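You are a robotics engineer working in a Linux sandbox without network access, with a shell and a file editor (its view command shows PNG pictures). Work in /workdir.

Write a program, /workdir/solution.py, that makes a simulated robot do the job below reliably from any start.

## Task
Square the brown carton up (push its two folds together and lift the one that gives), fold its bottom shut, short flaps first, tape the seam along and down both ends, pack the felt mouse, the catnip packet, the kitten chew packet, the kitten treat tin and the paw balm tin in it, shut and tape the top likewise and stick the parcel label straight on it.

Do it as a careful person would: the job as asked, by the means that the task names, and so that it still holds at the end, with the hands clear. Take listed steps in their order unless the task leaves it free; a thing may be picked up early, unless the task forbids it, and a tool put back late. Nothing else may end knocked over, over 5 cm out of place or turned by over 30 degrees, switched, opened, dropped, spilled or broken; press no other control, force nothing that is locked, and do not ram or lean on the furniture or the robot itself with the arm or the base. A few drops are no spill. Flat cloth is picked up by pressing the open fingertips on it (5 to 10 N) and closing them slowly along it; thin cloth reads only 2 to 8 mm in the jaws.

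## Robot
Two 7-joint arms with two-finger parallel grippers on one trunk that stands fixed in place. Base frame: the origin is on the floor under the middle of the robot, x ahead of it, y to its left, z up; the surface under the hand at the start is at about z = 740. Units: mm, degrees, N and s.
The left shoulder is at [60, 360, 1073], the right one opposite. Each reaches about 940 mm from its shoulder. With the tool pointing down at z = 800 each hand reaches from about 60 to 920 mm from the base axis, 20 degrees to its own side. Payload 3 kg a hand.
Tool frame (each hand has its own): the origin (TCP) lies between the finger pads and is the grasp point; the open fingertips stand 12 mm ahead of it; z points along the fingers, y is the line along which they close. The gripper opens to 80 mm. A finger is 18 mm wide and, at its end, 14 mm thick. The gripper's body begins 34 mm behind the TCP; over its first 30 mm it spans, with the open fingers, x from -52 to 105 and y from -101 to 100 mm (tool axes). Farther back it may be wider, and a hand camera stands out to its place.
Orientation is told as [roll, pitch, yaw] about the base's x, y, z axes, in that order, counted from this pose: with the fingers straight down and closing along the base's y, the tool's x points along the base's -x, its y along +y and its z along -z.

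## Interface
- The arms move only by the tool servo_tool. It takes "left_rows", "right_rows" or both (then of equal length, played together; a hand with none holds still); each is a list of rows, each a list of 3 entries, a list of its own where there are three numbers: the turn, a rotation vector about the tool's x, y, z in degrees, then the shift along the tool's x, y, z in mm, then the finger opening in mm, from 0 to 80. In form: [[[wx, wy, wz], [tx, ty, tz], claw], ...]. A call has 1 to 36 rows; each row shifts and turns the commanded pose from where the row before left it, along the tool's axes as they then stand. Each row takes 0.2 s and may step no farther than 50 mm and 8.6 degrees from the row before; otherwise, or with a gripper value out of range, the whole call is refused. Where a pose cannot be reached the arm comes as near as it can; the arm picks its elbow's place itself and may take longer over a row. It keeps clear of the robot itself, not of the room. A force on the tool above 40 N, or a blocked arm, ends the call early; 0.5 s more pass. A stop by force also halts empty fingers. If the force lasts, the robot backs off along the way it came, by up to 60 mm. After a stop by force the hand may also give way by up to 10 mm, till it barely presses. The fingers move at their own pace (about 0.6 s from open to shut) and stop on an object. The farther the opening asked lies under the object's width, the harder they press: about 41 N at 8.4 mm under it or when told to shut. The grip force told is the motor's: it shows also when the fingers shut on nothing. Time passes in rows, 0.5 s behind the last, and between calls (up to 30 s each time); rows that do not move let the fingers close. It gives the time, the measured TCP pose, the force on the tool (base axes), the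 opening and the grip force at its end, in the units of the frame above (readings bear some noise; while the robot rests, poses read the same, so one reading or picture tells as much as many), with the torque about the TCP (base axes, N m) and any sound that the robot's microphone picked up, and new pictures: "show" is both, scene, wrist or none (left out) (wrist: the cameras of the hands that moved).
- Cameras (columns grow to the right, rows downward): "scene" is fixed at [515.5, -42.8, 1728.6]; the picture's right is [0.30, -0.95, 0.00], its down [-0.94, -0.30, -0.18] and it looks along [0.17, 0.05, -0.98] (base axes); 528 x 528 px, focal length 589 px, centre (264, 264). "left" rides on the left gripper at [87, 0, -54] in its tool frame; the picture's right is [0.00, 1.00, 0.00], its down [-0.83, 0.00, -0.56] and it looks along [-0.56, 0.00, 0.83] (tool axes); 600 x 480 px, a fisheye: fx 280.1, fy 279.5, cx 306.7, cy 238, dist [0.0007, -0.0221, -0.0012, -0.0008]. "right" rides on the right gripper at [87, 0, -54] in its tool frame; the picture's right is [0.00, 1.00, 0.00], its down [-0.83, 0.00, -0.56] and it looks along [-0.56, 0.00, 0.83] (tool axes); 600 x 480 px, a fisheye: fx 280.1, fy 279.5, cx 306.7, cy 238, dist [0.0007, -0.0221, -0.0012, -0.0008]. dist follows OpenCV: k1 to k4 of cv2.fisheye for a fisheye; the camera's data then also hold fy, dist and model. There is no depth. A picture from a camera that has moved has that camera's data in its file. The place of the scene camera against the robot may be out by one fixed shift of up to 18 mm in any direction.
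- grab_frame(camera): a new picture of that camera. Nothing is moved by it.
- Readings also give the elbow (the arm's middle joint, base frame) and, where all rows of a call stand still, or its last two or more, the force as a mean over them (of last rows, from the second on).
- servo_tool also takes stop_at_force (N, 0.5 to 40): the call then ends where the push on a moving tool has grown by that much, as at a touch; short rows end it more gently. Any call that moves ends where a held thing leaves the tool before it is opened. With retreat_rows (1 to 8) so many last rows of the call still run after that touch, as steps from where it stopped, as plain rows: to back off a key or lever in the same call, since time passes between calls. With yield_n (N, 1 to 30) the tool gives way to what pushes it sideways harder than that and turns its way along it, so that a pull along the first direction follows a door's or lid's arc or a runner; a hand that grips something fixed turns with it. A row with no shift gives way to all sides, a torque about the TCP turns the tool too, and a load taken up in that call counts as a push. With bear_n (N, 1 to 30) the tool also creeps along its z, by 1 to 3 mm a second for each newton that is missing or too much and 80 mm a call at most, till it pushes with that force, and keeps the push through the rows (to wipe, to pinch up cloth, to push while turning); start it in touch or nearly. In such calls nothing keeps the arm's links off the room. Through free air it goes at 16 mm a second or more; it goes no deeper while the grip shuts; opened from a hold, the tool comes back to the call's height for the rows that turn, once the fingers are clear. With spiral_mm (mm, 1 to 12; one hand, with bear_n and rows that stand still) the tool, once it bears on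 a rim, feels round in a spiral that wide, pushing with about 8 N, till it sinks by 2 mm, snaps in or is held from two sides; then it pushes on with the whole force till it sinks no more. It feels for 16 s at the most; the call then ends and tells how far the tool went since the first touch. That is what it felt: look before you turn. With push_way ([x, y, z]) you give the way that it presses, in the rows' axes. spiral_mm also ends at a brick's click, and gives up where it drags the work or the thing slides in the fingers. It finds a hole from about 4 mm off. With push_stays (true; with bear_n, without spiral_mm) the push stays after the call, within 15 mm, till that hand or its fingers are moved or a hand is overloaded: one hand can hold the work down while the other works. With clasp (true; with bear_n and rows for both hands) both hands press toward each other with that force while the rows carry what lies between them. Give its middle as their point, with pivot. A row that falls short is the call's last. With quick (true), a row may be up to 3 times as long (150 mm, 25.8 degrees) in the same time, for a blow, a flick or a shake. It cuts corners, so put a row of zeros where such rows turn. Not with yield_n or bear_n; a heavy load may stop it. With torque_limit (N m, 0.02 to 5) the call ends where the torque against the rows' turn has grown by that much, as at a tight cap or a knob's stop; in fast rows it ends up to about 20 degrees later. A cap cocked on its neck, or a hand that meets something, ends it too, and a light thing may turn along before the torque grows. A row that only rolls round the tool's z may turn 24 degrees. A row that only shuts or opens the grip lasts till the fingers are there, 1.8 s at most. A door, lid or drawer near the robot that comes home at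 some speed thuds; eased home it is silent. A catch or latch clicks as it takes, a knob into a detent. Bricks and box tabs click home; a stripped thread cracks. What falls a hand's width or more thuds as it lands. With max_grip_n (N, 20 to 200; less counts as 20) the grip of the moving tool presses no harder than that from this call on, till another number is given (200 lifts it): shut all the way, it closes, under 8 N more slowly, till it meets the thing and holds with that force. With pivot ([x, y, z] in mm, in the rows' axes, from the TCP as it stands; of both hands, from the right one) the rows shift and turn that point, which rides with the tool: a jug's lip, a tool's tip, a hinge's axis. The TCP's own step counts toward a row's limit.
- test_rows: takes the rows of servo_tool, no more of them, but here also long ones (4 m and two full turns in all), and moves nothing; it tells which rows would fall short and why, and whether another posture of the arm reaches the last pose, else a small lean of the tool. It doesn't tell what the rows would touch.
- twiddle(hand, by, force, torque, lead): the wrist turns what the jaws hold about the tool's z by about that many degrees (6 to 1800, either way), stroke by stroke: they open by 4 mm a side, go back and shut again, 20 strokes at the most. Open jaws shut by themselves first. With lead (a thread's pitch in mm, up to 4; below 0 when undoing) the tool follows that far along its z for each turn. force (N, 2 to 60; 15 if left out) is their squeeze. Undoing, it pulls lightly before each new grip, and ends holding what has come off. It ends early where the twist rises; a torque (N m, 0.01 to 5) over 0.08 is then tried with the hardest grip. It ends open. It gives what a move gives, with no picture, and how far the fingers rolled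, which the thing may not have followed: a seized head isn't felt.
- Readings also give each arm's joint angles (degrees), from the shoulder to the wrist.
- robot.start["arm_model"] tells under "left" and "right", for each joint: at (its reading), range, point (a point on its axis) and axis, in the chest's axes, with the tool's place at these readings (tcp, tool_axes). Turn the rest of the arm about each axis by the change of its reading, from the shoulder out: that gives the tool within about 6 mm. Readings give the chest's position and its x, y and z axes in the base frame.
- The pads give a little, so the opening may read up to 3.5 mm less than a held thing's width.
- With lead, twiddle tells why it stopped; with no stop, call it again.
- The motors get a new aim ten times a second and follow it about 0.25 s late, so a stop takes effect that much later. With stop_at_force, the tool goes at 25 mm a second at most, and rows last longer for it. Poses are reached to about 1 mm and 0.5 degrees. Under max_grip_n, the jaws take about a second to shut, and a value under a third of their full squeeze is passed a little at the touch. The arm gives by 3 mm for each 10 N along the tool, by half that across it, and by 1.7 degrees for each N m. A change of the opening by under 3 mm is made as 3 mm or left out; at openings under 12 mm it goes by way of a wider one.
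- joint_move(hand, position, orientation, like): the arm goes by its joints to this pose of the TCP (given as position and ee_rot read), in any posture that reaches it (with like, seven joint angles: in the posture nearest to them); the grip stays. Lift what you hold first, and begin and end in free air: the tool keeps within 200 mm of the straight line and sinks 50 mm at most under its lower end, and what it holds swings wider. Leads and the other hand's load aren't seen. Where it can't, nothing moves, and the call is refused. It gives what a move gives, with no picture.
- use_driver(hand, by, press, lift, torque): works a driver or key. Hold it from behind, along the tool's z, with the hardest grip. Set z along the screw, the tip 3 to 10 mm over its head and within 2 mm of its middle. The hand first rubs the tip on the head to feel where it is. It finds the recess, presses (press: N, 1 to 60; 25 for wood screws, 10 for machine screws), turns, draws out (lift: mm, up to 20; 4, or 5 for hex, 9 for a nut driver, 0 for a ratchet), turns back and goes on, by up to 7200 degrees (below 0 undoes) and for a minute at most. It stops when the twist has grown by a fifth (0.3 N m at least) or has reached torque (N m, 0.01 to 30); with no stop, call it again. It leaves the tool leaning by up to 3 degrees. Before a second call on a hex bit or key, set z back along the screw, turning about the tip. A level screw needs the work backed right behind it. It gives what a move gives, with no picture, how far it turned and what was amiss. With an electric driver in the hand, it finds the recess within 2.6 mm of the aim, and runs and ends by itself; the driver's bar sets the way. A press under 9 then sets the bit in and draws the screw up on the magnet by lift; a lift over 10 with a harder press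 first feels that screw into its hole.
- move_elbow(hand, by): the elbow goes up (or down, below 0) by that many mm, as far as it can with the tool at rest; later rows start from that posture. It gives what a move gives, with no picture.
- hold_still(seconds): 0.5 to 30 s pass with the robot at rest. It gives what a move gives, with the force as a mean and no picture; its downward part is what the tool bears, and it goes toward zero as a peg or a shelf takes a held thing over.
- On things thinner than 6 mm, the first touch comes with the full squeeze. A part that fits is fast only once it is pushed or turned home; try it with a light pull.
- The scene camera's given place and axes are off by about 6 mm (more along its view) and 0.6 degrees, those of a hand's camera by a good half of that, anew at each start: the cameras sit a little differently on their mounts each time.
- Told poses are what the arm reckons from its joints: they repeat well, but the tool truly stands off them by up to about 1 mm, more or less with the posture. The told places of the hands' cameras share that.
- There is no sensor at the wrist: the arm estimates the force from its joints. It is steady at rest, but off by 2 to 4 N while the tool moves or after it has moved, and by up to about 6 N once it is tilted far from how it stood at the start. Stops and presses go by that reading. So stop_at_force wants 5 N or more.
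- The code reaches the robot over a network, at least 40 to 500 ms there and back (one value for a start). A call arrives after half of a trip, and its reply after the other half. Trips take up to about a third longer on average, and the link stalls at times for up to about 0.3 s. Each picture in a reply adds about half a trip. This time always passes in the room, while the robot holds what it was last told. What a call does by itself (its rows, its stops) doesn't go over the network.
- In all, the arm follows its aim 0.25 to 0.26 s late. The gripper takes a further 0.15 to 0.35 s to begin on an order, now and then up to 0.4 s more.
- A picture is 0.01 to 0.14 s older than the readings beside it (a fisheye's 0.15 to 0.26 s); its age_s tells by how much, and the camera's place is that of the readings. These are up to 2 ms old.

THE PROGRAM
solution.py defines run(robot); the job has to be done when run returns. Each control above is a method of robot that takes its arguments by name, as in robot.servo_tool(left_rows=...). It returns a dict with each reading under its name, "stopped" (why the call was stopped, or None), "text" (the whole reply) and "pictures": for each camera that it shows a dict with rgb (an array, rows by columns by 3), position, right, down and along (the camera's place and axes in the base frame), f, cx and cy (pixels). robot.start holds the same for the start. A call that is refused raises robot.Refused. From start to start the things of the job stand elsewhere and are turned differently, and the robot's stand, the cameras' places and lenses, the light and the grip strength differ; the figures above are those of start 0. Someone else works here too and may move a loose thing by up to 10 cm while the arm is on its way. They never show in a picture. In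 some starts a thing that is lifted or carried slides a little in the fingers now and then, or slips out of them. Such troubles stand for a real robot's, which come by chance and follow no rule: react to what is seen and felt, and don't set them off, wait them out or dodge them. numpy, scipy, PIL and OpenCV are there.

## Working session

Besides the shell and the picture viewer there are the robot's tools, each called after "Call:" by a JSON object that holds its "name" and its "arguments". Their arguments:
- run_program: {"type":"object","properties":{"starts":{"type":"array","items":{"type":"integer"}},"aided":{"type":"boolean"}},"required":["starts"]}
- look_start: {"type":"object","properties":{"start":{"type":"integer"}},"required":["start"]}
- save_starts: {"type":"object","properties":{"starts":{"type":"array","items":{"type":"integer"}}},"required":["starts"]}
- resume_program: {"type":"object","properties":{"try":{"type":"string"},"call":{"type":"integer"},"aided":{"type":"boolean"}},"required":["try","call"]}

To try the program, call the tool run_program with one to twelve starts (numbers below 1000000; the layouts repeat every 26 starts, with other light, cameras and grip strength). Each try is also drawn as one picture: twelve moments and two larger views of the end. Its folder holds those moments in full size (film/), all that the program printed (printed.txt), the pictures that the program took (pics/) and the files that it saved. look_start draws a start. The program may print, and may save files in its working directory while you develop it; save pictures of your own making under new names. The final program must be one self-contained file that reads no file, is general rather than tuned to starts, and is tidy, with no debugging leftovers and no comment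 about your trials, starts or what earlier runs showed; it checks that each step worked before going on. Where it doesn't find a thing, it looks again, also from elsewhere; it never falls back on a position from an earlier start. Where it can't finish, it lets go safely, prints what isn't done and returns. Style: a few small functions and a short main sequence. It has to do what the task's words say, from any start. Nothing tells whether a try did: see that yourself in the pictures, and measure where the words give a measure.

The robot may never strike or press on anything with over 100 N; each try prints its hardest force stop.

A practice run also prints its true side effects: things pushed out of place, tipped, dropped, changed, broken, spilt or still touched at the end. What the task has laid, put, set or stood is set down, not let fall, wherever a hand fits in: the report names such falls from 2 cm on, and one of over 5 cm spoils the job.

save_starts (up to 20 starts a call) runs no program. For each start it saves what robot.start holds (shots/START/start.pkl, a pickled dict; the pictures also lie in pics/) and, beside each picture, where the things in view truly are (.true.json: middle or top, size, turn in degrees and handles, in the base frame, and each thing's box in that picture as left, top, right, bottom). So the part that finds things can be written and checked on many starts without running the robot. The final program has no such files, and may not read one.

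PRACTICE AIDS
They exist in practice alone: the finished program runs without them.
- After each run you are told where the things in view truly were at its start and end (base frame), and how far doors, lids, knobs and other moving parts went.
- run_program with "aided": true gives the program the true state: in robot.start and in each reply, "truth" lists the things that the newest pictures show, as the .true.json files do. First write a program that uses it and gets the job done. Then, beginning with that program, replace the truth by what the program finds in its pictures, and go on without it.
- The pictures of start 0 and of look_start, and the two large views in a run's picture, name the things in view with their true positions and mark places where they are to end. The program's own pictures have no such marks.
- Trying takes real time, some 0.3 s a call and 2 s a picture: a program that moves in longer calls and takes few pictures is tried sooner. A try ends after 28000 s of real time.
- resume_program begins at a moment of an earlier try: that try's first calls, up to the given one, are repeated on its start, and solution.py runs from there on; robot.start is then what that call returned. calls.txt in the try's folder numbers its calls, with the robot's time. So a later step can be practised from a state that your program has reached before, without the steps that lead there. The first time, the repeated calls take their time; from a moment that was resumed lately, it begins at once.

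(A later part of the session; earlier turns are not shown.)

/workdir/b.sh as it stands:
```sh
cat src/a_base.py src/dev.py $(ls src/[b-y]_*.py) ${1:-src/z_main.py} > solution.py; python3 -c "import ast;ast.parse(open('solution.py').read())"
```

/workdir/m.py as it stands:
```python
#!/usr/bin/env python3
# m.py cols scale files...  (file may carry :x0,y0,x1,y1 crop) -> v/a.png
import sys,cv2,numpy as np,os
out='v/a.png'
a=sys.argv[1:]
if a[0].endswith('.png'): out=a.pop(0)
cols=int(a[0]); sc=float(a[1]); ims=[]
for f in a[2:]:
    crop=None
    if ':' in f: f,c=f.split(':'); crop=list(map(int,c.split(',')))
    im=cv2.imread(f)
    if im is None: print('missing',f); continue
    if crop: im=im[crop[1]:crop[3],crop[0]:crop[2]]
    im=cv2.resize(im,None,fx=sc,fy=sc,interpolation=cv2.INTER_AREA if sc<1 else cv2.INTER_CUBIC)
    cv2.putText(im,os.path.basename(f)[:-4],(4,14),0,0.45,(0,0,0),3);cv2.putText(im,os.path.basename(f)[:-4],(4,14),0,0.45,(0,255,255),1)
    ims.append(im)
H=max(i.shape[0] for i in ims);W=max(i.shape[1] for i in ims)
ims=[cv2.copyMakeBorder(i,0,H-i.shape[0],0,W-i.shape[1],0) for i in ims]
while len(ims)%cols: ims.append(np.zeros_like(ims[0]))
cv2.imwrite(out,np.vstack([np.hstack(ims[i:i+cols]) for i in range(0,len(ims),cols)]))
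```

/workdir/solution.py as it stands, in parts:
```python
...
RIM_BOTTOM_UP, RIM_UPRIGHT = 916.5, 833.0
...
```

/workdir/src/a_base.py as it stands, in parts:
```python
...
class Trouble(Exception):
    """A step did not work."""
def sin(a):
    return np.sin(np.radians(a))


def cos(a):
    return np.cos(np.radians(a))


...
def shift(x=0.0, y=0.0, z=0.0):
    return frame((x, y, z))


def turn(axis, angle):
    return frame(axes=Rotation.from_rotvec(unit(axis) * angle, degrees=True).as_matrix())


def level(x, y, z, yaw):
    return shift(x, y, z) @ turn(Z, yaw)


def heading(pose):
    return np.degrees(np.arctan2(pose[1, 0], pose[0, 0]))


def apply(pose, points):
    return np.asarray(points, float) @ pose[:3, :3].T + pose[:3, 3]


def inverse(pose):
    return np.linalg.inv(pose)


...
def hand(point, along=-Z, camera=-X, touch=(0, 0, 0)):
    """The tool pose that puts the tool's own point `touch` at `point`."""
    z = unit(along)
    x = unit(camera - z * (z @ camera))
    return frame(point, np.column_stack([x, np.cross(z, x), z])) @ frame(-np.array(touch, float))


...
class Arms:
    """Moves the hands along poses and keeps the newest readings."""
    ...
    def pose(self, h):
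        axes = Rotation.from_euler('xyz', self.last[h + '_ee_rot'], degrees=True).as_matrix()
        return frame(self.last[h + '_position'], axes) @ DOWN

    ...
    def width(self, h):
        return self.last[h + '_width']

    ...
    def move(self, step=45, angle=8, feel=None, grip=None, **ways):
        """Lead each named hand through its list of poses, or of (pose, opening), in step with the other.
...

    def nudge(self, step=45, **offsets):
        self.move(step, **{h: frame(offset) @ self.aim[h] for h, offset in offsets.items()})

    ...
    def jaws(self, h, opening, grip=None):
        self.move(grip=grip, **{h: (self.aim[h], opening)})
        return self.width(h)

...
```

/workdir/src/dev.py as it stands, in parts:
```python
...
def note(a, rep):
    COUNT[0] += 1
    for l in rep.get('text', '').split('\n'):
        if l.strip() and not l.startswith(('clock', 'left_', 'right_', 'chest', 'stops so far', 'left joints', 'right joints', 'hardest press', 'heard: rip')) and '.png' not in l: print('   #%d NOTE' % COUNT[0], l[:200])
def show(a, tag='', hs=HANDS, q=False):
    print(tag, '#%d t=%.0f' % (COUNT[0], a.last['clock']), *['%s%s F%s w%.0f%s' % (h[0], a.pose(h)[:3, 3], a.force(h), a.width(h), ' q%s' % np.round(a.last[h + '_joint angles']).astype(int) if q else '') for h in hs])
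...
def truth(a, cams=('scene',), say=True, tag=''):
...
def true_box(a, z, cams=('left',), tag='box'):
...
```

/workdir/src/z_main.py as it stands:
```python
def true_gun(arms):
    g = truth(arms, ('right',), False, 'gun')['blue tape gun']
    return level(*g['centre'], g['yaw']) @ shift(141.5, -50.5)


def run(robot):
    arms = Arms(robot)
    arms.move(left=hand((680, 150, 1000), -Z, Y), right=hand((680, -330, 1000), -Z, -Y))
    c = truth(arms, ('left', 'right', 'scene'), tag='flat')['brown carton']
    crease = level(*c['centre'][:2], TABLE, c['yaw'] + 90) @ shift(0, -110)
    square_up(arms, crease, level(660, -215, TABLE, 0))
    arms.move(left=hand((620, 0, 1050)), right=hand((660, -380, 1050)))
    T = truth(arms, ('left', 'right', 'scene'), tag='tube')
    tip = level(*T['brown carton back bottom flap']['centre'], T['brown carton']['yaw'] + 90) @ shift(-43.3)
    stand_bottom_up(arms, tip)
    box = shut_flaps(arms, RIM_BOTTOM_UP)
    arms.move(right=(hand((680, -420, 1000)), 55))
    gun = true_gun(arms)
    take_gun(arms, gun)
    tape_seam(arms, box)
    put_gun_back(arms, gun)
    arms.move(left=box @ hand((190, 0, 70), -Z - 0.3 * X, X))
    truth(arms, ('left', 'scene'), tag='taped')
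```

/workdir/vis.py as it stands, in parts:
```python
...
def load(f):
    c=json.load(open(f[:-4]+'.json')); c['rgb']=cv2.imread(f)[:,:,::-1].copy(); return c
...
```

View /workdir/v/a.png

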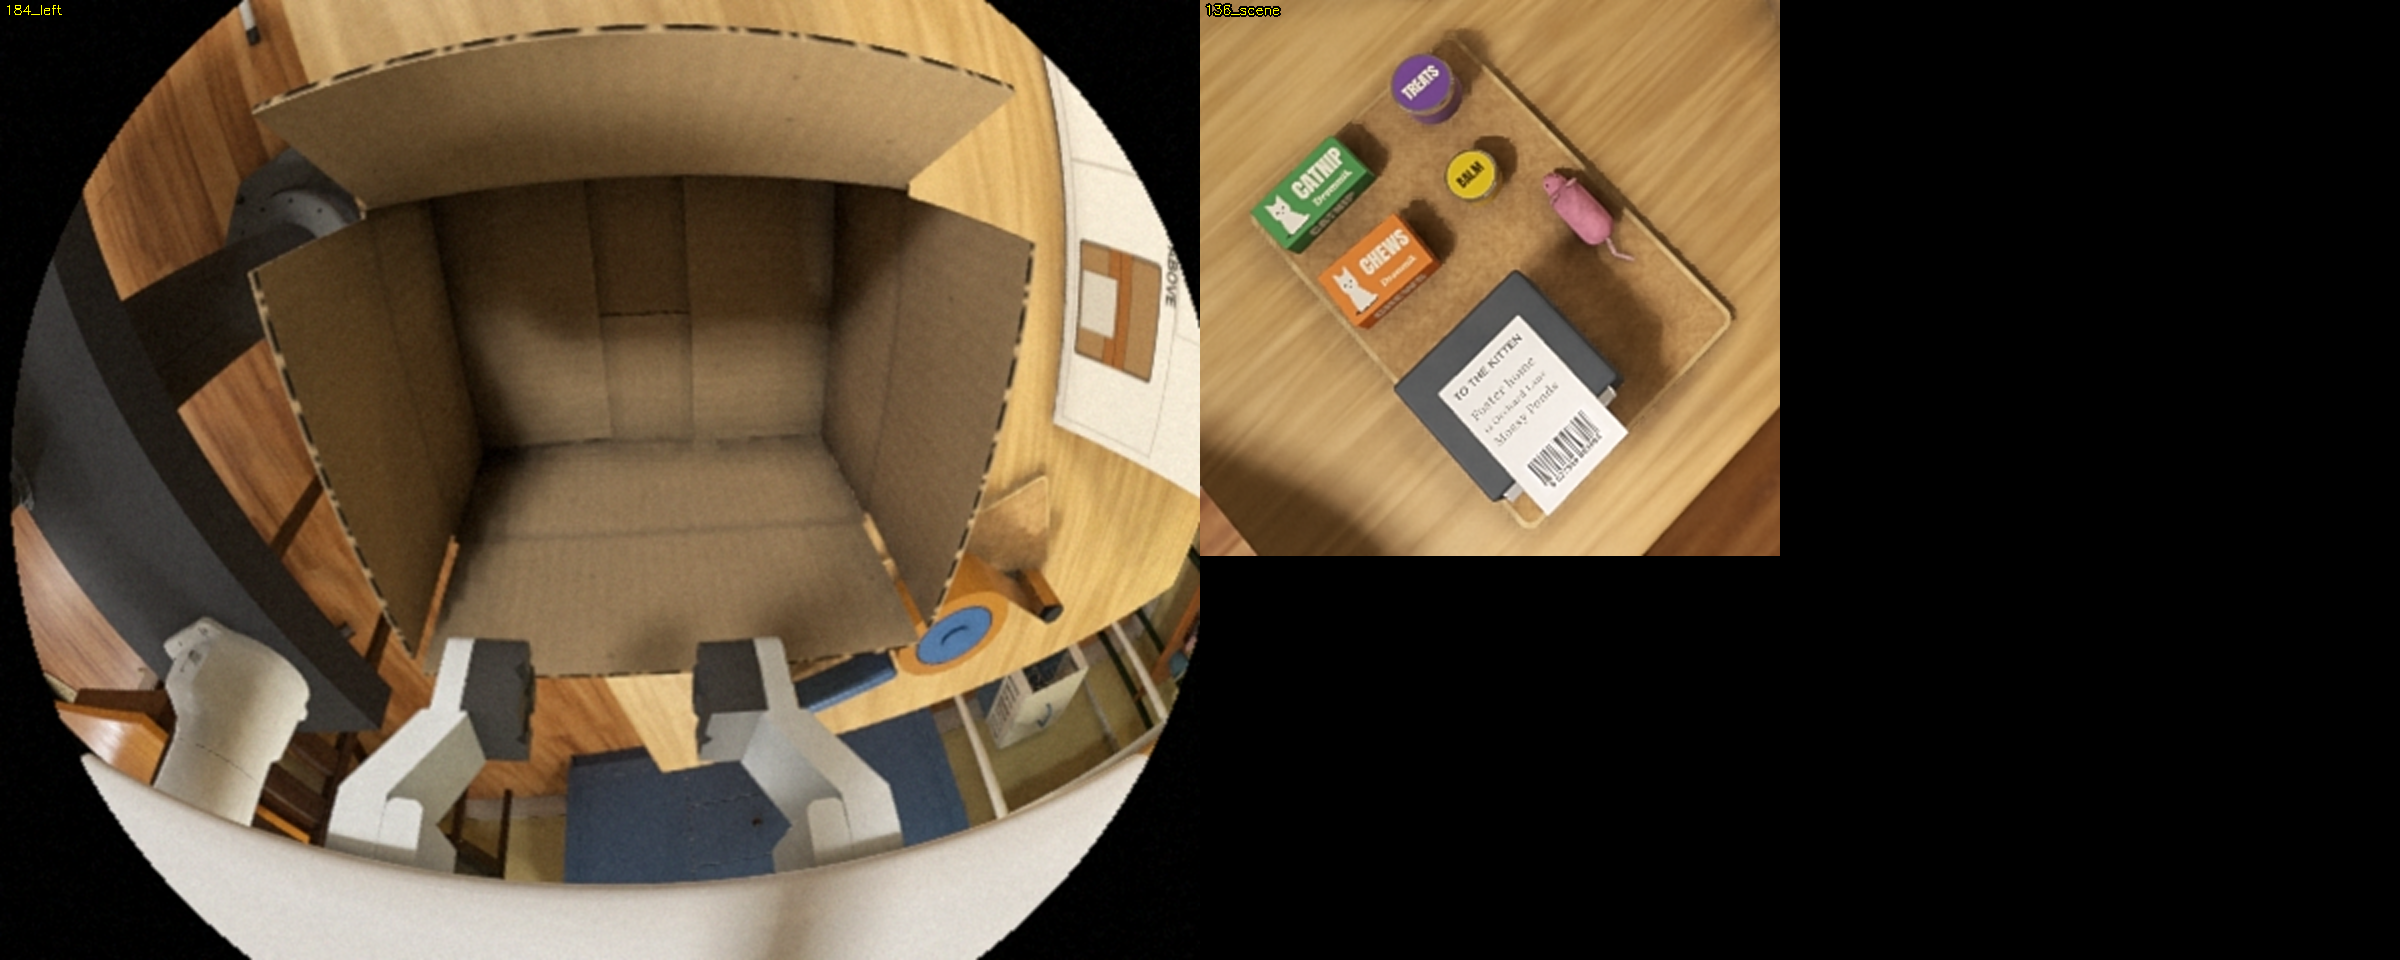

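```bash
cd /workdir && python3 - <<'E'
import json
d=json.load(open('shots/0/pics/000_scene.true.json'))
d=d[[k for k in d if isinstance(d[k],list)][0]] if isinstance(d,dict) else d
for e in d:
    if 'carton' not in e['name']: print({k:v for k,v in e.items() if k!='box'})
E
cat > src/e_pack.py <<'E'
# The goods. A thing's frame lies in the middle of its top, x along its length.
Good = namedtuple('Good', 'name length width height row lean grip_along')
GOODS = (Good('felt mouse', 62, 28, 25, -1, -13, 10), Good('catnip packet', 84, 44, 32, -1, 25, 19),
         Good('kitten chew packet', 74, 50, 34, 1, 25, 16), Good('kitten treat tin', 50, 50, 42, -1, 0, 0),
         Good('paw balm tin', 42, 42, 28, 1, 0, 0))
FLOOR, ROW = -84.5, 22.5


def grid(*sides):
    return np.stack(np.meshgrid(*sides), -1).reshape(-1, len(sides))


def clearance(pose, opening, blocks):
    """How near the hand comes to any of the blocks, each a frame and half sizes."""
    out = opening / 2 + 14
    points = np.vstack([grid((-9, 9), (-out, -out + 14, out - 14, out), (12, -10)), grid((-9, 9), (-out - 10, out + 10), (-20,)),
                        grid((-31, 0, 31), np.linspace(-102, 102, 13), (-34, -60, -90)), grid((-60, 74, 105), (-15, 15), (-41, -75)),
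                        grid((-50, 0, 50), (-50, 0, 50), (-113, -160, -210))])
    gaps = [np.abs(apply(inverse(middle) @ pose, points)) - half for middle, half in blocks]
    return min((np.linalg.norm(np.maximum(gap, 0), axis=1) + np.minimum(gap.max(1), 0)).min() for gap in gaps)


def carton_blocks(box):
    return [(box, (114, 89, 93)), (box @ shift(0, 110, 55), (112, 24, 24))]


def choose_grip(good, top, blocks):
    """The grip that keeps the hand clear and leans least, with the camera on the side that suits the thing's row."""
    def cost(pose):
        twist = (heading(pose) + 270) % 360 - 90 - (180 + 75 * good.row)
        lean = np.degrees(np.arccos(min(1, -pose[2, 2])))
        return 10 * max(0, 7 - clearance(pose, good.width + 16, blocks)) + lean + abs(twist) / 6 + 5 * max(0, abs(twist) - 115)

    yaws = range(0, 360, 15 if good.length == good.width else 180)
    depth = 3 if good.height > 26 else 8
    return min((top @ turn(Z, yaw) @ shift(good.grip_along, 0, -depth) @ turn(X, lean) @ hand((0, 0, 0), -Z, X)
                for yaw in yaws for lean in (0, -8, 8, -14, 14, -20, 20, -26, 26)), key=cost)


def pick(arms, good, grip):
    arms.move(left=(shift(z=70) @ grip, good.width + 16))
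    if arms.move(12, feel=10, left=grip):
        raise Trouble('the hand met something on its way to the ' + good.name)
    if abs(arms.jaws('left', 0, grip=20) - good.width) > 10:
        raise Trouble('the %s is not in the fingers' % good.name)
    show(arms, 'picked', ('left',), q=True)  # DEV
    arms.nudge(10, left=40 * Z)
    arms.nudge(left=(985 - arms.aim['left'][2, 3]) * Z)


def put_in(arms, good, box, below):
    """Set the thing, which reaches `below` under the TCP, on the carton's floor. The hand only fits in lengthwise,
    with its camera on the far side of the row, so the first things are set down askew and pushed to the ends."""
    def inside(height, lean=0.0, x=0.0):
        aside = np.interp(height, (12, 27, 36), (0, 6, 15))
        return box @ shift(x, good.row * ROW + aside, height + 67 * cos(lean)) @ turn(Y, lean) @ hand((0, 0, -67), -Z, -good.row * Y)

    rest = FLOOR + below * cos(good.lean) + good.width / 2 * sin(abs(good.lean))
    way = [inside(height) for height in (70, 36, 27, 12, 0)]
    arms.move(left=inside(150))
    show(arms, 'over', ('left',), q=True)  # DEV
    arms.move(left=way[0])
    if arms.move(12, feel=8, left=way[1:] + [inside(-25, good.lean), inside(rest + 6, good.lean)]):
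        print('   early touch')  # DEV
    else:
        arms.move(2, feel=5, left=inside(rest - 1, good.lean))
    show(arms, 'rest %.1f' % (rest + box[2, 3]), ('left',), q=True)  # DEV
    arms.jaws('left', good.width + 8)
    arms.move(20, left=inside(-20, good.lean))
    item(arms, good)  # DEV
    if good.lean:
        side = -np.sign(good.lean)
        arms.move(left=[(inside(-20, 10 * side), 0)] * 2)
        if arms.move(8, feel=8, left=inside(FLOOR + 24, 10 * side, -4 * side)): print('   sweep touch')
        arms.move(left=[(inside(FLOOR + 24, 10 * side * (1 - part), side * (7 * part - 4)), 76 * part) for part in np.linspace(0.1, 1, 10)])
        show(arms, 'swept', ('left',))  # DEV
        arms.move(left=(inside(-20), 60))
    arms.move(20, left=way[::-1])
    arms.move(left=inside(150))


def item(arms, good):  # DEV
    T = truth(arms, ('left',), False, 'in')  # DEV
    c = T.get('brown carton'); e = T.get(good.name)  # DEV
    print('   ', good.name, e and (e['centre'], e['yaw'], e.get('tilt')), c and (c['centre'], c['yaw']))  # DEV


E
sed -i '1i from collections import namedtuple\n' src/a_base.py
cat > t_main.py <<'E'
def true_goods(arms):
    T = truth(arms, ('left',), False, 'goods')
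    tops = {g.name: level(*T[g.name]['centre'][:2], 750 + g.height, T[g.name]['yaw']) for g in GOODS if g.name in T and T[g.name]['centre'][1] > 50}
    if 'felt mouse' in tops: tops['felt mouse'] = tops['felt mouse'] @ shift(10)
    return tops
def run(robot):
    arms = Arms(robot)
    arms.move(right=hand((640, -480, 1080)))
    box = level(594, -124, RIM_UPRIGHT, -15)
    for good in GOODS:
        arms.move(left=hand((800, 250, 960), -Z, Y if good.row < 0 else -Y))
        tops = true_goods(arms)
        blocks = [(tops[g.name] @ shift(z=-g.height / 2), (g.length / 2, g.width / 2, g.height / 2)) for g in GOODS if g.name in tops and g is not good]
        blocks += [(shift(609, 297, 787), (62, 60, 38))] + carton_blocks(box)
        grip = choose_grip(good, tops[good.name], blocks)
        print(good.name, grip[:3, 3], 'heading %.0f lean %.0f clear %.1f' % (heading(grip), np.degrees(np.arccos(-grip[2, 2])), clearance(grip, good.width + 16, blocks)))
        pick(arms, good, grip)
        put_in(arms, good, box, good.height - (3 if good.height > 26 else 8))
        box = true_box(arms, RIM_UPRIGHT)
    T = truth(arms, ('left', 'scene'), False)
    for g in GOODS:
        if g.name in T: print(g.name, apply(inverse(box), T[g.name]['centre']), T[g.name]['yaw'], T[g.name].get('tilt'))
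E
python3 - <<'E'
p='/workdir/src/dev.py'; s=open(p).read()
s=s.replace("""'heard: rip')) and '.png' not in l:""","""'heard: rip')) and '.png' not in l and 'as much as was asked' not in l:""")
open(p,'w').write(s)
E
sh b.sh t_main.py
```

```text
{'name': 'felt mouse', 'centre': [661.0, 173.0, 762.0], 'size': [85.0, 28.0, 25.0], 'yaw': 0.0, 'tilt': 0, 'foot_top_z': [749.0, 774.0]}
{'name': 'catnip packet', 'centre': [836.0, 313.0, 766.0], 'size': [84.0, 44.0, 32.0], 'yaw': -88.0, 'tilt': 0, 'foot_top_z': [750.0, 782.0]}
{'name': 'kitten chew packet', 'centre': [752.0, 315.0, 767.0], 'size': [74.0, 50.0, 34.0], 'yaw': -93.0, 'tilt': 0, 'foot_top_z': [750.0, 784.0]}
{'name': 'kitten treat tin', 'centre': [836.0, 193.0, 771.0], 'size': [50.0, 50.0, 42.0], 'yaw': -90.0, 'tilt': 0, 'foot_top_z': [750.0, 792.0]}
{'name': 'paw balm tin', 'centre': [756.0, 215.0, 764.0], 'size': [42.0, 42.0, 28.0], 'yaw': -90.0, 'tilt': 0, 'foot_top_z': [750.0, 778.0]}
{'name': 'parcel label', 'centre': [583.0, 297.0, 825.0], 'size': [76.0, 114.0, 0.0], 'yaw': -90.0, 'tilt': 0, 'foot_top_z': [824.0, 826.0]}
{'name': 'label feeder', 'centre': [609.0, 297.0, 787.0], 'size': [120.0, 118.0, 75.0], 'yaw': -90.0, 'tilt': 0, 'foot_top_z': [750.0, 825.0]}
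{'name': 'goods board', 'centre': [700.0, 255.0, 745.0], 'size': [220.0, 340.0, 10.0], 'yaw': -90.0, 'tilt': 0, 'foot_top_z': [740.0, 750.0]}
{'name': 'blue tape gun', 'centre': [740.0, -451.0, 779.0], 'size': [307.0, 125.0, 58.0], 'yaw': 16.0, 'tilt': 0, 'foot_top_z': [750.0, 808.0], 'handles': [[655.0, -493.0, 779.0]]}
```

Call:
{"name": "resume_program", "arguments": {"try": "051_start104", "call": 144, "aided": true}}

```text
start 104: the program crashed; ended at 363 s after 5 calls; force stops 0; side effects: gift board is still touched; picture: runs/052_start104/film.png
truly, at the start (base frame, mm): brown carton middle [666.0, -18.0, 742.0], turned -90.0 degrees; felt mouse middle [661.0, 173.0, 762.0], turned 0.0 degrees; brown carton inside top [627.0, -18.0, 828.0], turned -90.0 degrees; catnip packet middle [836.0, 313.0, 766.0], turned -88.0 degrees; kitten chew packet middle [752.0, 315.0, 767.0], turned -93.0 degrees; kitten treat tin middle [836.0, 193.0, 771.0], turned -90.0 degrees; paw balm tin middle [756.0, 215.0, 764.0], turned -90.0 degrees; parcel label middle [583.0, 297.0, 825.0], turned -90.0 degrees; label feeder middle [609.0, 297.0, 787.0], turned -90.0 degrees; goods board middle [700.0, 255.0, 745.0], turned -90.0 degrees; brown carton back bottom flap middle [576.0, -188.0, 752.0], turned to 0.0 degrees (shut 90.0, open 0.0); brown carton front bottom flap middle [577.0, -18.0, 742.0], turned to 0.0 degrees (shut 90.0, open 0.0); brown carton left bottom flap middle [581.0, 7.0, 749.0], turned to 0.0 degrees (shut 90.0, open 0.0); brown carton back wall middle [665.0, -188.0, 752.0], turned to 178.0 degrees (shut 90.0, open 0.0); brown carton left wall middle [666.0, 7.0, 749.0], turned to 2.0 degrees (shut 90.0, open 0.0);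 tea towel middle [450.0, 702.0, 882.0], its own corners [[283.0, 815.0, 880.0], [285.0, 811.0, 882.0], [292.0, 812.0, 883.0], [296.0, 812.0, 886.0]], 27% lying open
truly, at the end (base frame, mm): brown carton middle [575.0, -208.0, 787.0], turned 165.0 degrees; felt mouse middle [661.0, 173.0, 761.0], turned 0.0 degrees; brown carton inside top [598.0, -124.0, 748.0], turned 165.0 degrees; catnip packet middle [836.0, 313.0, 766.0], turned -88.0 degrees; kitten chew packet middle [752.0, 315.0, 767.0], turned -93.0 degrees; kitten treat tin middle [836.0, 193.0, 771.0], turned -90.0 degrees; paw balm tin middle [756.0, 215.0, 764.0], turned -90.0 degrees; parcel label middle [583.0, 297.0, 825.0], turned -90.0 degrees; goods board middle [700.0, 255.0, 745.0], turned -90.0 degrees; label feeder middle [609.0, 297.0, 787.0], turned -90.0 degrees; brown carton back top flap middle [619.0, -18.0, 870.0], turned to -30.0 degrees (shut 90.0, open 0.0); brown carton back wall middle [613.0, -39.0, 787.0], turned to 92.3 degrees (shut 90.0, open 0.0); brown carton back bottom flap middle [602.0, -80.0, 742.0], turned to 90.1 degrees (shut 90.0, open 0.0); brown carton left bottom flap middle [660.0, -142.0, 746.0], turned to 89.9 degrees (shut 90.0, open 0.0); brown carton right bottom flap middle [528.0, -105.0, 746.0], turned to 89.9 degrees (shut 90.0, open 0.0); brown carton left wall middle [703.0, -152.0, 787.0], turned to 87.7 degrees (shut 90.0, open 0.0)
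truly, parts that move: brown carton back bottom flap turns from 90 (shut) to 0 (open) degrees: 0 at the start, 0 to 90.2 on the way, 90.1 at the end; brown carton front bottom flap turns from 90 (shut) to 0 (open) degrees: 0 at the start, 0 to 90.2 on the way, 90.1 at the end; brown carton left bottom flap turns from 90 (shut) to 0 (open) degrees: 0 at the start, 0 to 89.9 on the way, 89.9 at the end; brown carton back wall turns from 90 (shut) to 0 (open) degrees: 178 at the start, 92.2 to 178 on the way, 92.3 at the end; brown carton left wall turns from 90 (shut) to 0 (open) degrees: 2 at the start, 2 to 87.8 on the way, 87.7 at the end; brown carton left top flap turns from 90 (shut) to 0 (open) degrees: 0 at the start, 0 to 0 on the way, 0 at the end; brown carton back top flap turns from 90 (shut) to 0 (open) degrees: 0.4 at the start, -35.3 to 0.4 on the way, -30 at the end; brown carton front top flap turns from 90 (shut) to 0 (open) degrees: 0.9 at the start, 0.3 to 1.2 on the way, 0.5 at the end
felt mouse [681. 173. 767.] heading 0 lean 26 clear 10.1
Traceback (most recent call last):
  File "solution.py", line 556, in run
    pick(arms, good, grip)
    ~~~~^^^^^^^^^^^^^^^^^^
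  File "solution.py", line 495, in pick
    raise Trouble('the hand met something on its way to the ' + good.name)
<run_path>.Trouble: the hand met something on its way to the felt mouse
```

```bash
cd /workdir && python3 - <<'E'
p='src/e_pack.py'; s=open(p).read()
a=s.index('def choose_grip'); b=s.index('def pick')
s=s[:a]+'''def choose_grip(good, top, blocks):
    """The grip that keeps the hand clear and is least askew, with the camera on the side that suits the thing's row."""
    def pose(yaw, askew, roll, pitch):
        return top @ turn(Z, yaw) @ shift(good.grip_along, 0, -good.grip_depth) @ turn(Z, askew) @ turn(X, roll) @ turn(Y, pitch) @ hand((0, 0, 0), -Z, X)

    def cost(angles):
        grip = pose(*angles)
        twist = abs((heading(grip) + 90 * good.row) % 360 - 180)
        grazing = clearance(grip, good.width + 16, [(shift(z=BOARD - 500), (2000, 2000, 500))]) < 0
        return (10 * max(0, 7 - clearance(grip, good.width + 16, blocks)) + np.linalg.norm(angles[1:]) + 200 * grazing
                + twist / 20 + 5 * max(0, twist - 120))

    if good.length == good.width:
        choices = grid(range(0, 360, 15), (0,), (-14, -7, 0, 7, 14), (-12, 0))
    else:
        choices = grid((0, 180), range(-30, 31, 10), (-14, -7, 0, 7, 14), (-20, -10, 0, 10))
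    print('   choice', min(choices, key=cost))  # DEV
    return pose(*min(choices, key=cost))


'''+s[b:]
s=s.replace("row lean grip_along')","row lean grip_along grip_depth')").replace("-13, 10)","-13, -6, 6)").replace("25, 19)","25, 19, 3)").replace("25, 16)","25, 16, 3)").replace("-1, 0, 0)","-1, 0, 0, 3)").replace("1, 0, 0))","1, 0, 0, 3))")
s=s.replace("FLOOR, ROW = -84.5, 22.5","BOARD, FLOOR, ROW = 750.0, -84.5, 22.5")
s=s.replace("def put_in(arms, good, box, below):","def put_in(arms, good, box):").replace("below * cos(good.lean)","(good.height - good.grip_depth) * cos(good.lean)")
s=s.replace("inside(rest + 6, good.lean)","inside(rest + 12, good.lean)")
open(p,'w').write(s)
p='t_main.py'; s=open(p).read()
s=s.replace(", good.height - (3 if good.height > 26 else 8))",")")
open(p,'w').write(s)
E
sh b.sh t_main.py
```

```text
(no output)
```

Call:
{"name": "resume_program", "arguments": {"try": "051_start104", "call": 144, "aided": true}}

```text
start 104: the program crashed; ended at 365 s after 6 calls; force stops 0; side effects: gift mouse is still touched; picture: runs/053_start104/film.png
truly, at the start (base frame, mm): brown carton middle [666.0, -18.0, 742.0], turned -90.0 degrees; felt mouse middle [661.0, 173.0, 762.0], turned 0.0 degrees; brown carton inside top [627.0, -18.0, 828.0], turned -90.0 degrees; catnip packet middle [836.0, 313.0, 766.0], turned -88.0 degrees; kitten chew packet middle [752.0, 315.0, 767.0], turned -93.0 degrees; kitten treat tin middle [836.0, 193.0, 771.0], turned -90.0 degrees; paw balm tin middle [756.0, 215.0, 764.0], turned -90.0 degrees; parcel label middle [583.0, 297.0, 825.0], turned -90.0 degrees; label feeder middle [609.0, 297.0, 787.0], turned -90.0 degrees; goods board middle [700.0, 255.0, 745.0],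 turned -90.0 degrees; brown carton back bottom flap middle [576.0, -188.0, 752.0], turned to 0.0 degrees (shut 90.0, open 0.0); brown carton front bottom flap middle [577.0, -18.0, 742.0], turned to 0.0 degrees (shut 90.0, open 0.0); brown carton left bottom flap middle [581.0, 7.0, 749.0], turned to 0.0 degrees (shut 90.0, open 0.0); brown carton back wall middle [665.0, -188.0, 752.0], turned to 178.0 degrees (shut 90.0, open 0.0); brown carton left wall middle [666.0, 7.0, 749.0], turned to 2.0 degrees (shut 90.0, open 0.0); tea towel middle [450.0, 702.0, 882.0], its own corners [[283.0, 815.0, 880.0], [285.0, 811.0, 882.0], [292.0, 812.0, 883.0], [296.0, 812.0, 886.0]], 27% lying open
truly, at the end (base frame, mm): brown carton middle [575.0, -208.0, 787.0], turned 165.0 degrees; felt mouse middle [661.0, 178.0, 762.0], turned -21.0 degrees; brown carton inside top [598.0, -124.0, 748.0], turned 165.0 degrees; catnip packet middle [836.0, 313.0, 766.0], turned -88.0 degrees; kitten chew packet middle [752.0, 315.0, 767.0], turned -93.0 degrees; kitten treat tin middle [836.0, 193.0, 771.0], turned -90.0 degrees; paw balm tin middle [756.0, 215.0, 764.0], turned -90.0 degrees; parcel label middle [583.0, 297.0, 825.0], turned -90.0 degrees; goods board middle [700.0, 255.0, 745.0], turned -90.0 degrees; label feeder middle [609.0, 297.0, 787.0], turned -90.0 degrees; brown carton back wall middle [613.0, -39.0, 787.0], turned to 92.3 degrees (shut 90.0, open 0.0); brown carton back top flap middle [619.0, -18.0, 870.0], turned to -30.0 degrees (shut 90.0, open 0.0); brown carton back bottom flap middle [602.0, -80.0, 742.0], turned to 90.1 degrees (shut 90.0, open 0.0); brown carton right bottom flap middle [528.0, -105.0, 746.0], turned to 89.9 degrees (shut 90.0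, open 0.0); brown carton left bottom flap middle [660.0, -142.0, 746.0], turned to 89.9 degrees (shut 90.0, open 0.0); brown carton left wall middle [703.0, -152.0, 787.0], turned to 87.7 degrees (shut 90.0, open 0.0)
truly, parts that move: brown carton back bottom flap turns from 90 (shut) to 0 (open) degrees: 0 at the start, 0 to 90.1 on the way, 90.1 at the end; brown carton front bottom flap turns from 90 (shut) to 0 (open) degrees: 0 at the start, 0 to 0 on the way, 0 at the end; brown carton left bottom flap turns from 90 (shut) to 0 (open) degrees: 0 at the start, 0 to 89.9 on the way, 89.9 at the end; brown carton back wall turns from 90 (shut) to 0 (open) degrees: 178 at the start, 92.3 to 178 on the way, 92.3 at the end; brown carton left wall turns from 90 (shut) to 0 (open) degrees: 2 at the start, 2 to 87.7 on the way, 87.7 at the end; brown carton right top flap turns from 90 (shut) to 0 (open) degrees: 0.5 at the start, 0.5 to 0.5 on the way, 0.5 at the end; brown carton back top flap turns from 90 (shut) to 0 (open) degrees: -30 at the start, -30 to -30 on the way, -30 at the end; brown carton front top flap turns from 90 (shut) to 0 (open) degrees: 0.5 at the start, 0.5 to 0.5 on the way, 0.5 at the end
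   choice [180 -20   0 -20]
felt mouse [677. 173. 769.] heading 160 lean 20 clear 12.3
Traceback (most recent call last):
  File "solution.py", line 563, in run
    pick(arms, good, grip)
    ~~~~^^^^^^^^^^^^^^^^^^
  File "solution.py", line 504, in pick
    raise Trouble('the %s is not in the fingers' % good.name)
<run_path>.Trouble: the felt mouse is not in the fingers
```

```bash
cd /workdir && python3 - <<'E'
p='src/e_pack.py'; s=open(p).read()
s=s.replace("if abs(arms.jaws('left', 0, grip=20) - good.width) > 10:","print(arms.jaws('left', 0, grip=20), arms.last['left_grip_force'])  # DEV\n    if not 0.2 * good.width < arms.jaws('left', 0, grip=20) < good.width + 10:")
open(p,'w').write(s)
E
sh b.sh t_main.py
```

```text
(no output)
```

Call:
{"name": "resume_program", "arguments": {"try": "051_start104", "call": 144, "aided": true}}

```text
start 104: the program crashed; ended at 409 s after 26 calls; force stops 0; side effects: none; picture: runs/054_start104/film.png
truly, at the start (base frame, mm): brown carton middle [666.0, -18.0, 742.0], turned -90.0 degrees; felt mouse middle [661.0, 173.0, 762.0], turned 0.0 degrees; brown carton inside top [627.0, -18.0, 828.0], turned -90.0 degrees; catnip packet middle [836.0, 313.0, 766.0], turned -88.0 degrees; kitten chew packet middle [752.0, 315.0, 767.0], turned -93.0 degrees; kitten treat tin middle [836.0, 193.0, 771.0], turned -90.0 degrees; paw balm tin middle [756.0, 215.0, 764.0], turned -90.0 degrees; parcel label middle [583.0, 297.0, 825.0], turned -90.0 degrees; label feeder middle [609.0, 297.0, 787.0], turned -90.0 degrees; goods board middle [700.0, 255.0, 745.0], turned -90.0 degrees; brown carton back bottom flap middle [576.0, -188.0, 752.0], turned to 0.0 degrees (shut 90.0, open 0.0); brown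 carton front bottom flap middle [577.0, -18.0, 742.0], turned to 0.0 degrees (shut 90.0, open 0.0); brown carton left bottom flap middle [581.0, 7.0, 749.0], turned to 0.0 degrees (shut 90.0, open 0.0); brown carton back wall middle [665.0, -188.0, 752.0], turned to 178.0 degrees (shut 90.0, open 0.0); brown carton left wall middle [666.0, 7.0, 749.0], turned to 2.0 degrees (shut 90.0, open 0.0); tea towel middle [450.0, 702.0, 882.0], its own corners [[283.0, 815.0, 880.0], [285.0, 811.0, 882.0], [292.0, 812.0, 883.0], [296.0, 812.0, 886.0]], 27% lying open
truly, at the end (base frame, mm): brown carton middle [570.0, -207.0, 787.0], turned 165.0 degrees; felt mouse middle [577.0, -137.0, 756.0], turned -107.0 degrees; brown carton inside top [592.0, -123.0, 748.0], turned 165.0 degrees; catnip packet middle [836.0, 313.0, 766.0], turned -88.0 degrees; kitten chew packet middle [752.0, 315.0, 767.0], turned -93.0 degrees; kitten treat tin middle [836.0, 193.0, 771.0], turned -90.0 degrees; paw balm tin middle [756.0, 215.0, 764.0], turned -90.0 degrees; parcel label middle [583.0, 297.0, 825.0], turned -90.0 degrees; goods board middle [700.0, 255.0, 745.0], turned -90.0 degrees; label feeder middle [609.0, 297.0, 787.0], turned -90.0 degrees; blue tape gun middle [745.0, -450.0, 779.0], turned 16.0 degrees; brown carton front top flap middle [570.0, -206.0, 876.0], turned to 0.5 degrees (shut 90.0, open 0.0); tape gun board middle [745.0, -449.0, 745.0], turned -76.0 degrees; brown carton back top flap middle [614.0, -17.0, 870.0], turned to -29.9 degrees (shut 90.0, open 0.0); brown carton left top flap middle [698.0, -151.0, 872.0], turned to -1.4 degrees (shut 90.0, open 0.0); brown carton back wall middle [609.0, -37.0, 787.0], turned to 92.3 degrees (shut 90.0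, open 0.0)
truly, parts that move: brown carton back bottom flap turns from 90 (shut) to 0 (open) degrees: 0 at the start, 0 to 90.1 on the way, 90.1 at the end; brown carton front bottom flap turns from 90 (shut) to 0 (open) degrees: 0 at the start, 0 to 90.1 on the way, 90 at the end; brown carton left bottom flap turns from 90 (shut) to 0 (open) degrees: 0 at the start, 0 to 89.9 on the way, 89.8 at the end; brown carton back wall turns from 90 (shut) to 0 (open) degrees: 178 at the start, 92.3 to 178 on the way, 92.3 at the end; brown carton left wall turns from 90 (shut) to 0 (open) degrees: 2 at the start, 2 to 87.7 on the way, 87.7 at the end; brown carton right top flap turns from 90 (shut) to 0 (open) degrees: 0.5 at the start, 0.1 to 0.5 on the way, 0.1 at the end; brown carton back top flap turns from 90 (shut) to 0 (open) degrees: -30 at the start, -30 to -29.9 on the way, -29.9 at the end; brown carton front top flap turns from 90 (shut) to 0 (open) degrees: 0.5 at the start, 0.5 to 0.5 on the way, 0.5 at the end
   choice [180 -20   0 -20]
felt mouse [677. 173. 769.] heading 160 lean 20 clear 12.3
16.7 20.9
picked #7 t=366 l[677.  171.6 767.3] F[-0.3 -2.1  0.2] w17 q[18 52  0 82 -1 66 -3]
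over #10 t=373 l[ 593.  -131.7  982.1] F[-1.4 -1.9 -1.2] w17 q[ 29  38  18  78 -12  66 -56]
   #12 NOTE the left forearm leant on something, up to 8 N
   #13 NOTE the left forearm leant on something, up to 47 N
   #13 NOTE stopped in row 7 (left hand): the arm was blocked (forearm on something outside); the commanded pose is now the measured one
rest 769.7 #13 t=382 l[ 608.3 -154.8  785.8] F[-1.7 -1.3 -1.2] w17 q[ 36  54   9  84 -24  32 -45]
   #14 NOTE the left forearm leant on something, up to 6 N
   #15 NOTE the left forearm leant on something, up to 4 N
    felt mouse ([583.0, -139.0, 756.0], -108.0, 161) ([572.0, -208.0, 787.0], 165.0)
   sweep touch
swept #19 t=393 l[ 590.8 -146.8  772. ] F[-2.2  0.  -0.9] w76
  TRUE box #23 BTF:-30 BW:92 C[570, -207, 787] y165 t90 FBF:90 FTF:0 LTF:-1 LW:88 RTF:0 RW:88
    box [ 589.5 -122.   787. ] -15.0
   choice [0 0 0 0]
catnip packet [836.7 294.  779. ] heading -88 lean 0 clear 16.0
   #26 NOTE left hand out of reach, approached as far as the arm can: row 20 (row 20: joint 7 at its end (1 is at the shoulder); short by 5.0 mm and 7.0 degrees)
Traceback (most recent call last):
  File "solution.py", line 564, in run
    pick(arms, good, grip)
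    ~~~~^^^^^^^^^^^^^^^^^^
  File "solution.py", line 500, in pick
    arms.move(left=(shift(z=70) @ grip, good.width + 16))
    ~~~~~~~~~^^^^^^^^^^^^^^^^^^^^^^^^^^^^^^^^^^^^^^^^^^^^
  File "solution.py", line 135, in move
    raise Trouble(reply['stopped'] or 'a pose was out of reach')
<run_path>.Trouble: a pose was out of reach
```

```bash
cd /workdir && python3 - <<'E'
p='src/a_base.py'; s=open(p).read()
s=s.replace('''    def nudge(self''','''    def travel(self, h, pose, opening=None):
        """Go to a pose with the fingers downward, turning the way round that the wrist allows."""
        stop = -55 if h == 'left' else 55
        old, new = [(heading(p) - stop) % 360 + stop for p in (self.aim[h], pose)]
        half = level(*(self.aim[h] + pose)[:3, 3] / 2, (old + new) / 2) @ turn(X, 180)
        way = [half, pose] if abs(new - old) > 150 else [pose]
        self.move(**{h: [(p, self.claw[h] if opening is None else opening) for p in way]})

    def nudge(self''')
open(p,'w').write(s)
p='src/e_pack.py'; s=open(p).read()
a=s.index('Good = '); b=s.index('BOARD, FLOOR')
s=s[:a]+'''Good = namedtuple('Good', 'name length width height grip_along grip_depth squeeze row lean push_to')
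GOODS = (Good('catnip packet', 84, 44, 32, 19, 3, 4, -1, 28, 58), Good('kitten chew packet', 74, 50, 34, 16, 3, 4, 1, 28, 54),
         Good('felt mouse', 62, 28, 25, -6, 6, 8, -1, 25, 28), Good('kitten treat tin', 50, 50, 42, 0, 3, 6, -1, 0, 0),
         Good('paw balm tin', 42, 42, 28, 0, 3, 6, 1, 0, 0))
'''+s[b:]
s=s.replace("twist = abs((heading(grip) + 90 * good.row) % 360 - 180)","twist = abs((heading(grip) + 50) % 360 - 180)")
s=s.replace("+ twist / 20 + 5 * max(0, twist - 120))","+ twist / 20 + 5 * max(0, twist - 150))")
s=s.replace(", with the camera on the side that suits the thing's row.",".")
s=s.replace("arms.move(left=(shift(z=70) @ grip, good.width + 16))","arms.travel('left', shift(z=130) @ grip, good.width + 16)\n    arms.move(left=shift(z=30) @ grip)")
s=s.replace("print(arms.jaws('left', 0, grip=20), arms.last['left_grip_force'])  # DEV\n    if not 0.2 * good.width < arms.jaws('left', 0, grip=20) < good.width + 10:","arms.jaws('left', good.width - good.squeeze, grip=20)\n    print(arms.width('left'), arms.last['left_grip_force'])  # DEV\n    if False:")
a=s.index('def put_in'); b=s.index('def item')
s=s[:a]+'''def put_in(arms, good, box):
    """Set the thing on the carton's floor. The hand only fits in lengthwise, with its camera over the other row,
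    so the long things are set down askew and pushed to the near end."""
    def inside(height, lean=0.0, x=0.0):
        aside = np.interp(height, (12, 27, 36), (0, 6, 15))
        return box @ shift(x, good.row * ROW + aside, height + 67 * cos(lean)) @ turn(Y, lean) @ hand((0, 0, -67), -Z, -good.row * Y)

    rest = FLOOR + max(24, (good.height - good.grip_depth) * cos(good.lean) + good.width / 2 * sin(good.lean))
    way = [inside(height) for height in (60, 36, 27, 12, 0)]
    ahead = 0 if good.lean else 4
    arms.travel('left', inside(150))
    show(arms, 'over', ('left',), q=True)  # DEV
    arms.move(left=inside(140))
    if arms.move(12, feel=8, left=way + [inside(-20, good.lean), inside(rest + 10, good.lean, ahead)]):
        print('   early touch')  # DEV
    else:
        arms.move(2, feel=5, left=inside(rest, good.lean, ahead))
    show(arms, 'rest %.1f' % (rest + box[2, 3]), ('left',), q=True)  # DEV
    arms.jaws('left', good.width + 8)
    arms.move(20, left=inside(-20, good.lean))
    item(arms, good)  # DEV
    if good.push_to:
        arms.move(left=[(inside(-20, 0, 4), 0)] * 2)
        if arms.move(8, feel=8, left=inside(FLOOR + 28, 0, 4)): print('   sweep touch')
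        arms.move(left=[(inside(FLOOR + 28, 0, 4 - 9 * part), part * 2 * (good.push_to - 19)) for part in np.linspace(0.1, 1, 8)])
        show(arms, 'swept', ('left',))  # DEV
    arms.move(20, left=[inside(-20)] + way[::-1])
    arms.move(left=inside(150))


'''+s[b:]
open(p,'w').write(s)
p='t_main.py'; s=open(p).read()
s=s.replace("arms.move(left=hand((800, 250, 960), -Z, Y if good.row < 0 else -Y))","arms.travel('left', hand((780, 250, 980)))")
s=s.replace("    T = truth(arms, ('left', 'scene'), False)\n","    arms.travel('left', box @ hand((0, 10, 150), -Z, Y))\n    T = truth(arms, ('left', 'scene'), False)\n")
open(p,'w').write(s)
E
sh b.sh t_main.py
```

```text
(no output)
```

Call:
{"name": "resume_program", "arguments": {"try": "051_start104", "call": 144, "aided": true}}

```text
start 104: the program crashed; ended at 453 s after 45 calls; force stops 0; side effects: gift chews is still touched; gift back is still touched; gift back top is still touched; gift left is still touched; gift left top is still touched; picture: runs/055_start104/film.png
truly, at the start (base frame, mm): brown carton middle [666.0, -18.0, 742.0], turned -90.0 degrees; felt mouse middle [661.0, 173.0, 762.0], turned 0.0 degrees; brown carton inside top [627.0, -18.0, 828.0], turned -90.0 degrees; catnip packet middle [836.0, 313.0, 766.0], turned -88.0 degrees; kitten chew packet middle [752.0, 315.0, 767.0], turned -93.0 degrees; kitten treat tin middle [836.0, 193.0, 771.0], turned -90.0 degrees; paw balm tin middle [756.0, 215.0, 764.0], turned -90.0 degrees; parcel label middle [583.0, 297.0, 825.0], turned -90.0 degrees; label feeder middle [609.0, 297.0, 787.0], turned -90.0 degrees; goods board middle [700.0, 255.0, 745.0], turned -90.0 degrees; brown carton back bottom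 flap middle [576.0, -188.0, 752.0], turned to 0.0 degrees (shut 90.0, open 0.0); brown carton front bottom flap middle [577.0, -18.0, 742.0], turned to 0.0 degrees (shut 90.0, open 0.0); brown carton left bottom flap middle [581.0, 7.0, 749.0], turned to 0.0 degrees (shut 90.0, open 0.0); brown carton back wall middle [665.0, -188.0, 752.0], turned to 178.0 degrees (shut 90.0, open 0.0); brown carton left wall middle [666.0, 7.0, 749.0], turned to 2.0 degrees (shut 90.0, open 0.0); tea towel middle [450.0, 702.0, 882.0], its own corners [[283.0, 815.0, 880.0], [285.0, 811.0, 882.0], [292.0, 812.0, 883.0], [296.0, 812.0, 886.0]], 27% lying open
truly, at the end (base frame, mm): brown carton middle [658.0, 242.0, 989.0], turned 95.0 degrees; felt mouse middle [661.0, 173.0, 762.0], turned 0.0 degrees; brown carton inside top [743.0, 248.0, 947.0], turned 95.0 degrees; catnip packet middle [698.0, 325.0, 960.0], turned -158.0 degrees; kitten chew packet middle [776.0, 327.0, 970.0], turned 45.0 degrees; kitten treat tin middle [836.0, 193.0, 771.0], turned -90.0 degrees; paw balm tin middle [756.0, 215.0, 764.0], turned -90.0 degrees; parcel label middle [583.0, 297.0, 825.0], turned -90.0 degrees; brown carton back bottom flap middle [786.0, 258.0, 939.0], turned to 90.0 degrees (shut 90.0, open 0.0); brown carton back wall middle [830.0, 264.0, 983.0], turned to 92.1 degrees (shut 90.0, open 0.0); brown carton left bottom flap middle [748.0, 183.0, 947.0], turned to 89.8 degrees (shut 90.0, open 0.0); brown carton front bottom flap middle [700.0, 244.0, 942.0], turned to 90.0 degrees (shut 90.0, open 0.0); brown carton right bottom flap middle [738.0, 320.0, 941.0], turned to 89.7 degrees (shut 90.0, open 0.0); brown carton left wall middle [754.0, 142.0, 991.0], turned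 to 87.8 degrees (shut 90.0, open 0.0); brown carton back top flap middle [853.0, 270.0, 1066.0], turned to -29.7 degrees (shut 90.0, open 0.0); brown carton right wall middle [734.0, 365.0, 981.0], turned to 87.8 degrees (shut 90.0, open 0.0)
truly, parts that move: brown carton back bottom flap turns from 90 (shut) to 0 (open) degrees: 0 at the start, 0 to 90.1 on the way, 90 at the end; brown carton front bottom flap turns from 90 (shut) to 0 (open) degrees: 0 at the start, 0 to 90.1 on the way, 90 at the end; brown carton left bottom flap turns from 90 (shut) to 0 (open) degrees: 0 at the start, 0 to 89.9 on the way, 89.8 at the end; brown carton back wall turns from 90 (shut) to 0 (open) degrees: 178 at the start, 92.1 to 178 on the way, 92.1 at the end; brown carton left wall turns from 90 (shut) to 0 (open) degrees: 2 at the start, 2 to 87.8 on the way, 87.8 at the end; brown carton right top flap turns from 90 (shut) to 0 (open) degrees: 0.5 at the start, 0.5 to 0.5 on the way, 0.5 at the end; brown carton back top flap turns from 90 (shut) to 0 (open) degrees: -30 at the start, -30 to -29.7 on the way, -29.7 at the end; brown carton front top flap turns from 90 (shut) to 0 (open) degrees: 0.5 at the start, -1.5 to 0.5 on the way, -1.5 at the end
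   choice [180   0   0   0]
catnip packet [835.3 332.  779. ] heading 92 lean 0 clear 12.7
43.4 11.9
picked #7 t=365 l[835.5 329.6 775.7] F[ 0.3 -1.4 -0.6] w43 q[ -3  67   9  57 -10  57 -82]
over #10 t=372 l[ 592.6 -131.6  982.2] F[-0.6 -1.9 -0.8] w43 q[ 27  39  22  78 -14  66 -55]
rest 783.9 #13 t=384 l[ 555.3 -138.8  784.1] F[-1.1 -1.5 -1. ] w43 q[ 33  74  21  42  -7  91 -60]
    catnip packet ([541.0, -152.0, 763.0], -108.0, 0) ([575.0, -208.0, 787.0], 165.0)
swept #19 t=395 l[ 581.5 -145.5  775.7] F[-0.1 -2.1 -1.3] w78
  TRUE box #22 BTF:-30 BW:92 C[568, -212, 787] y165 t90 FBF:90 FTF:0 LBF:90 LTF:0 LW:88 RTF:0 RW:88
    box [ 587. -127.  787.] -15.0
   choice [180   0  14   0]
kitten chew packet [752.8 331.  781. ] heading 87 lean 14 clear 11.3
52.4 20.3
picked #28 t=413 l[752.6 329.3 778.5] F[-0.3 -1.6  0. ] w52 q[ -5  57  10  72 -10  66 -86]
over #31 t=422 l[597.2 -91.6 981.8] F[ 0.1 -0.2 -0.6] w52 q[ 42  32  -3  86   2  62 113]
rest 787.1 #34 t=434 l[562.1 -97.6 792.1] F[-1.7 -2.4 -0.5] w52 q[ 38  62   3  59   9  84 111]
    kitten chew packet ([554.0, -79.0, 780.0], 80.0, 29) ([568.0, -214.0, 787.0], 164.0)
   sweep touch
swept #40 t=444 l[ 589.1 -103.3  781.5] F[ 3.3 -1.2  8.1] w63
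  TRUE box #43 BBF:90 BTF:-30 BW:92 C[574, -210, 991] y171 t92 FBF:90 LBF:90 LTF:-5 LW:88 RBF:90 RW:88
    box [ 585.  -123.5  988.5] -9.0
Traceback (most recent call last):
  File "solution.py", line 571, in run
    grip = choose_grip(good, tops[good.name], blocks)
                             ~~~~^^^^^^^^^^^
KeyError: 'felt mouse'
```

```bash
cd /workdir && ls runs/055_start104/pics | grep png; ./m.py 3 1 runs/055_start104/pics/*_left.png
```

```text
190_left.png
205_left.png
211_left.png
213_left.png
228_left.png
234_left.png
236_left.png
```

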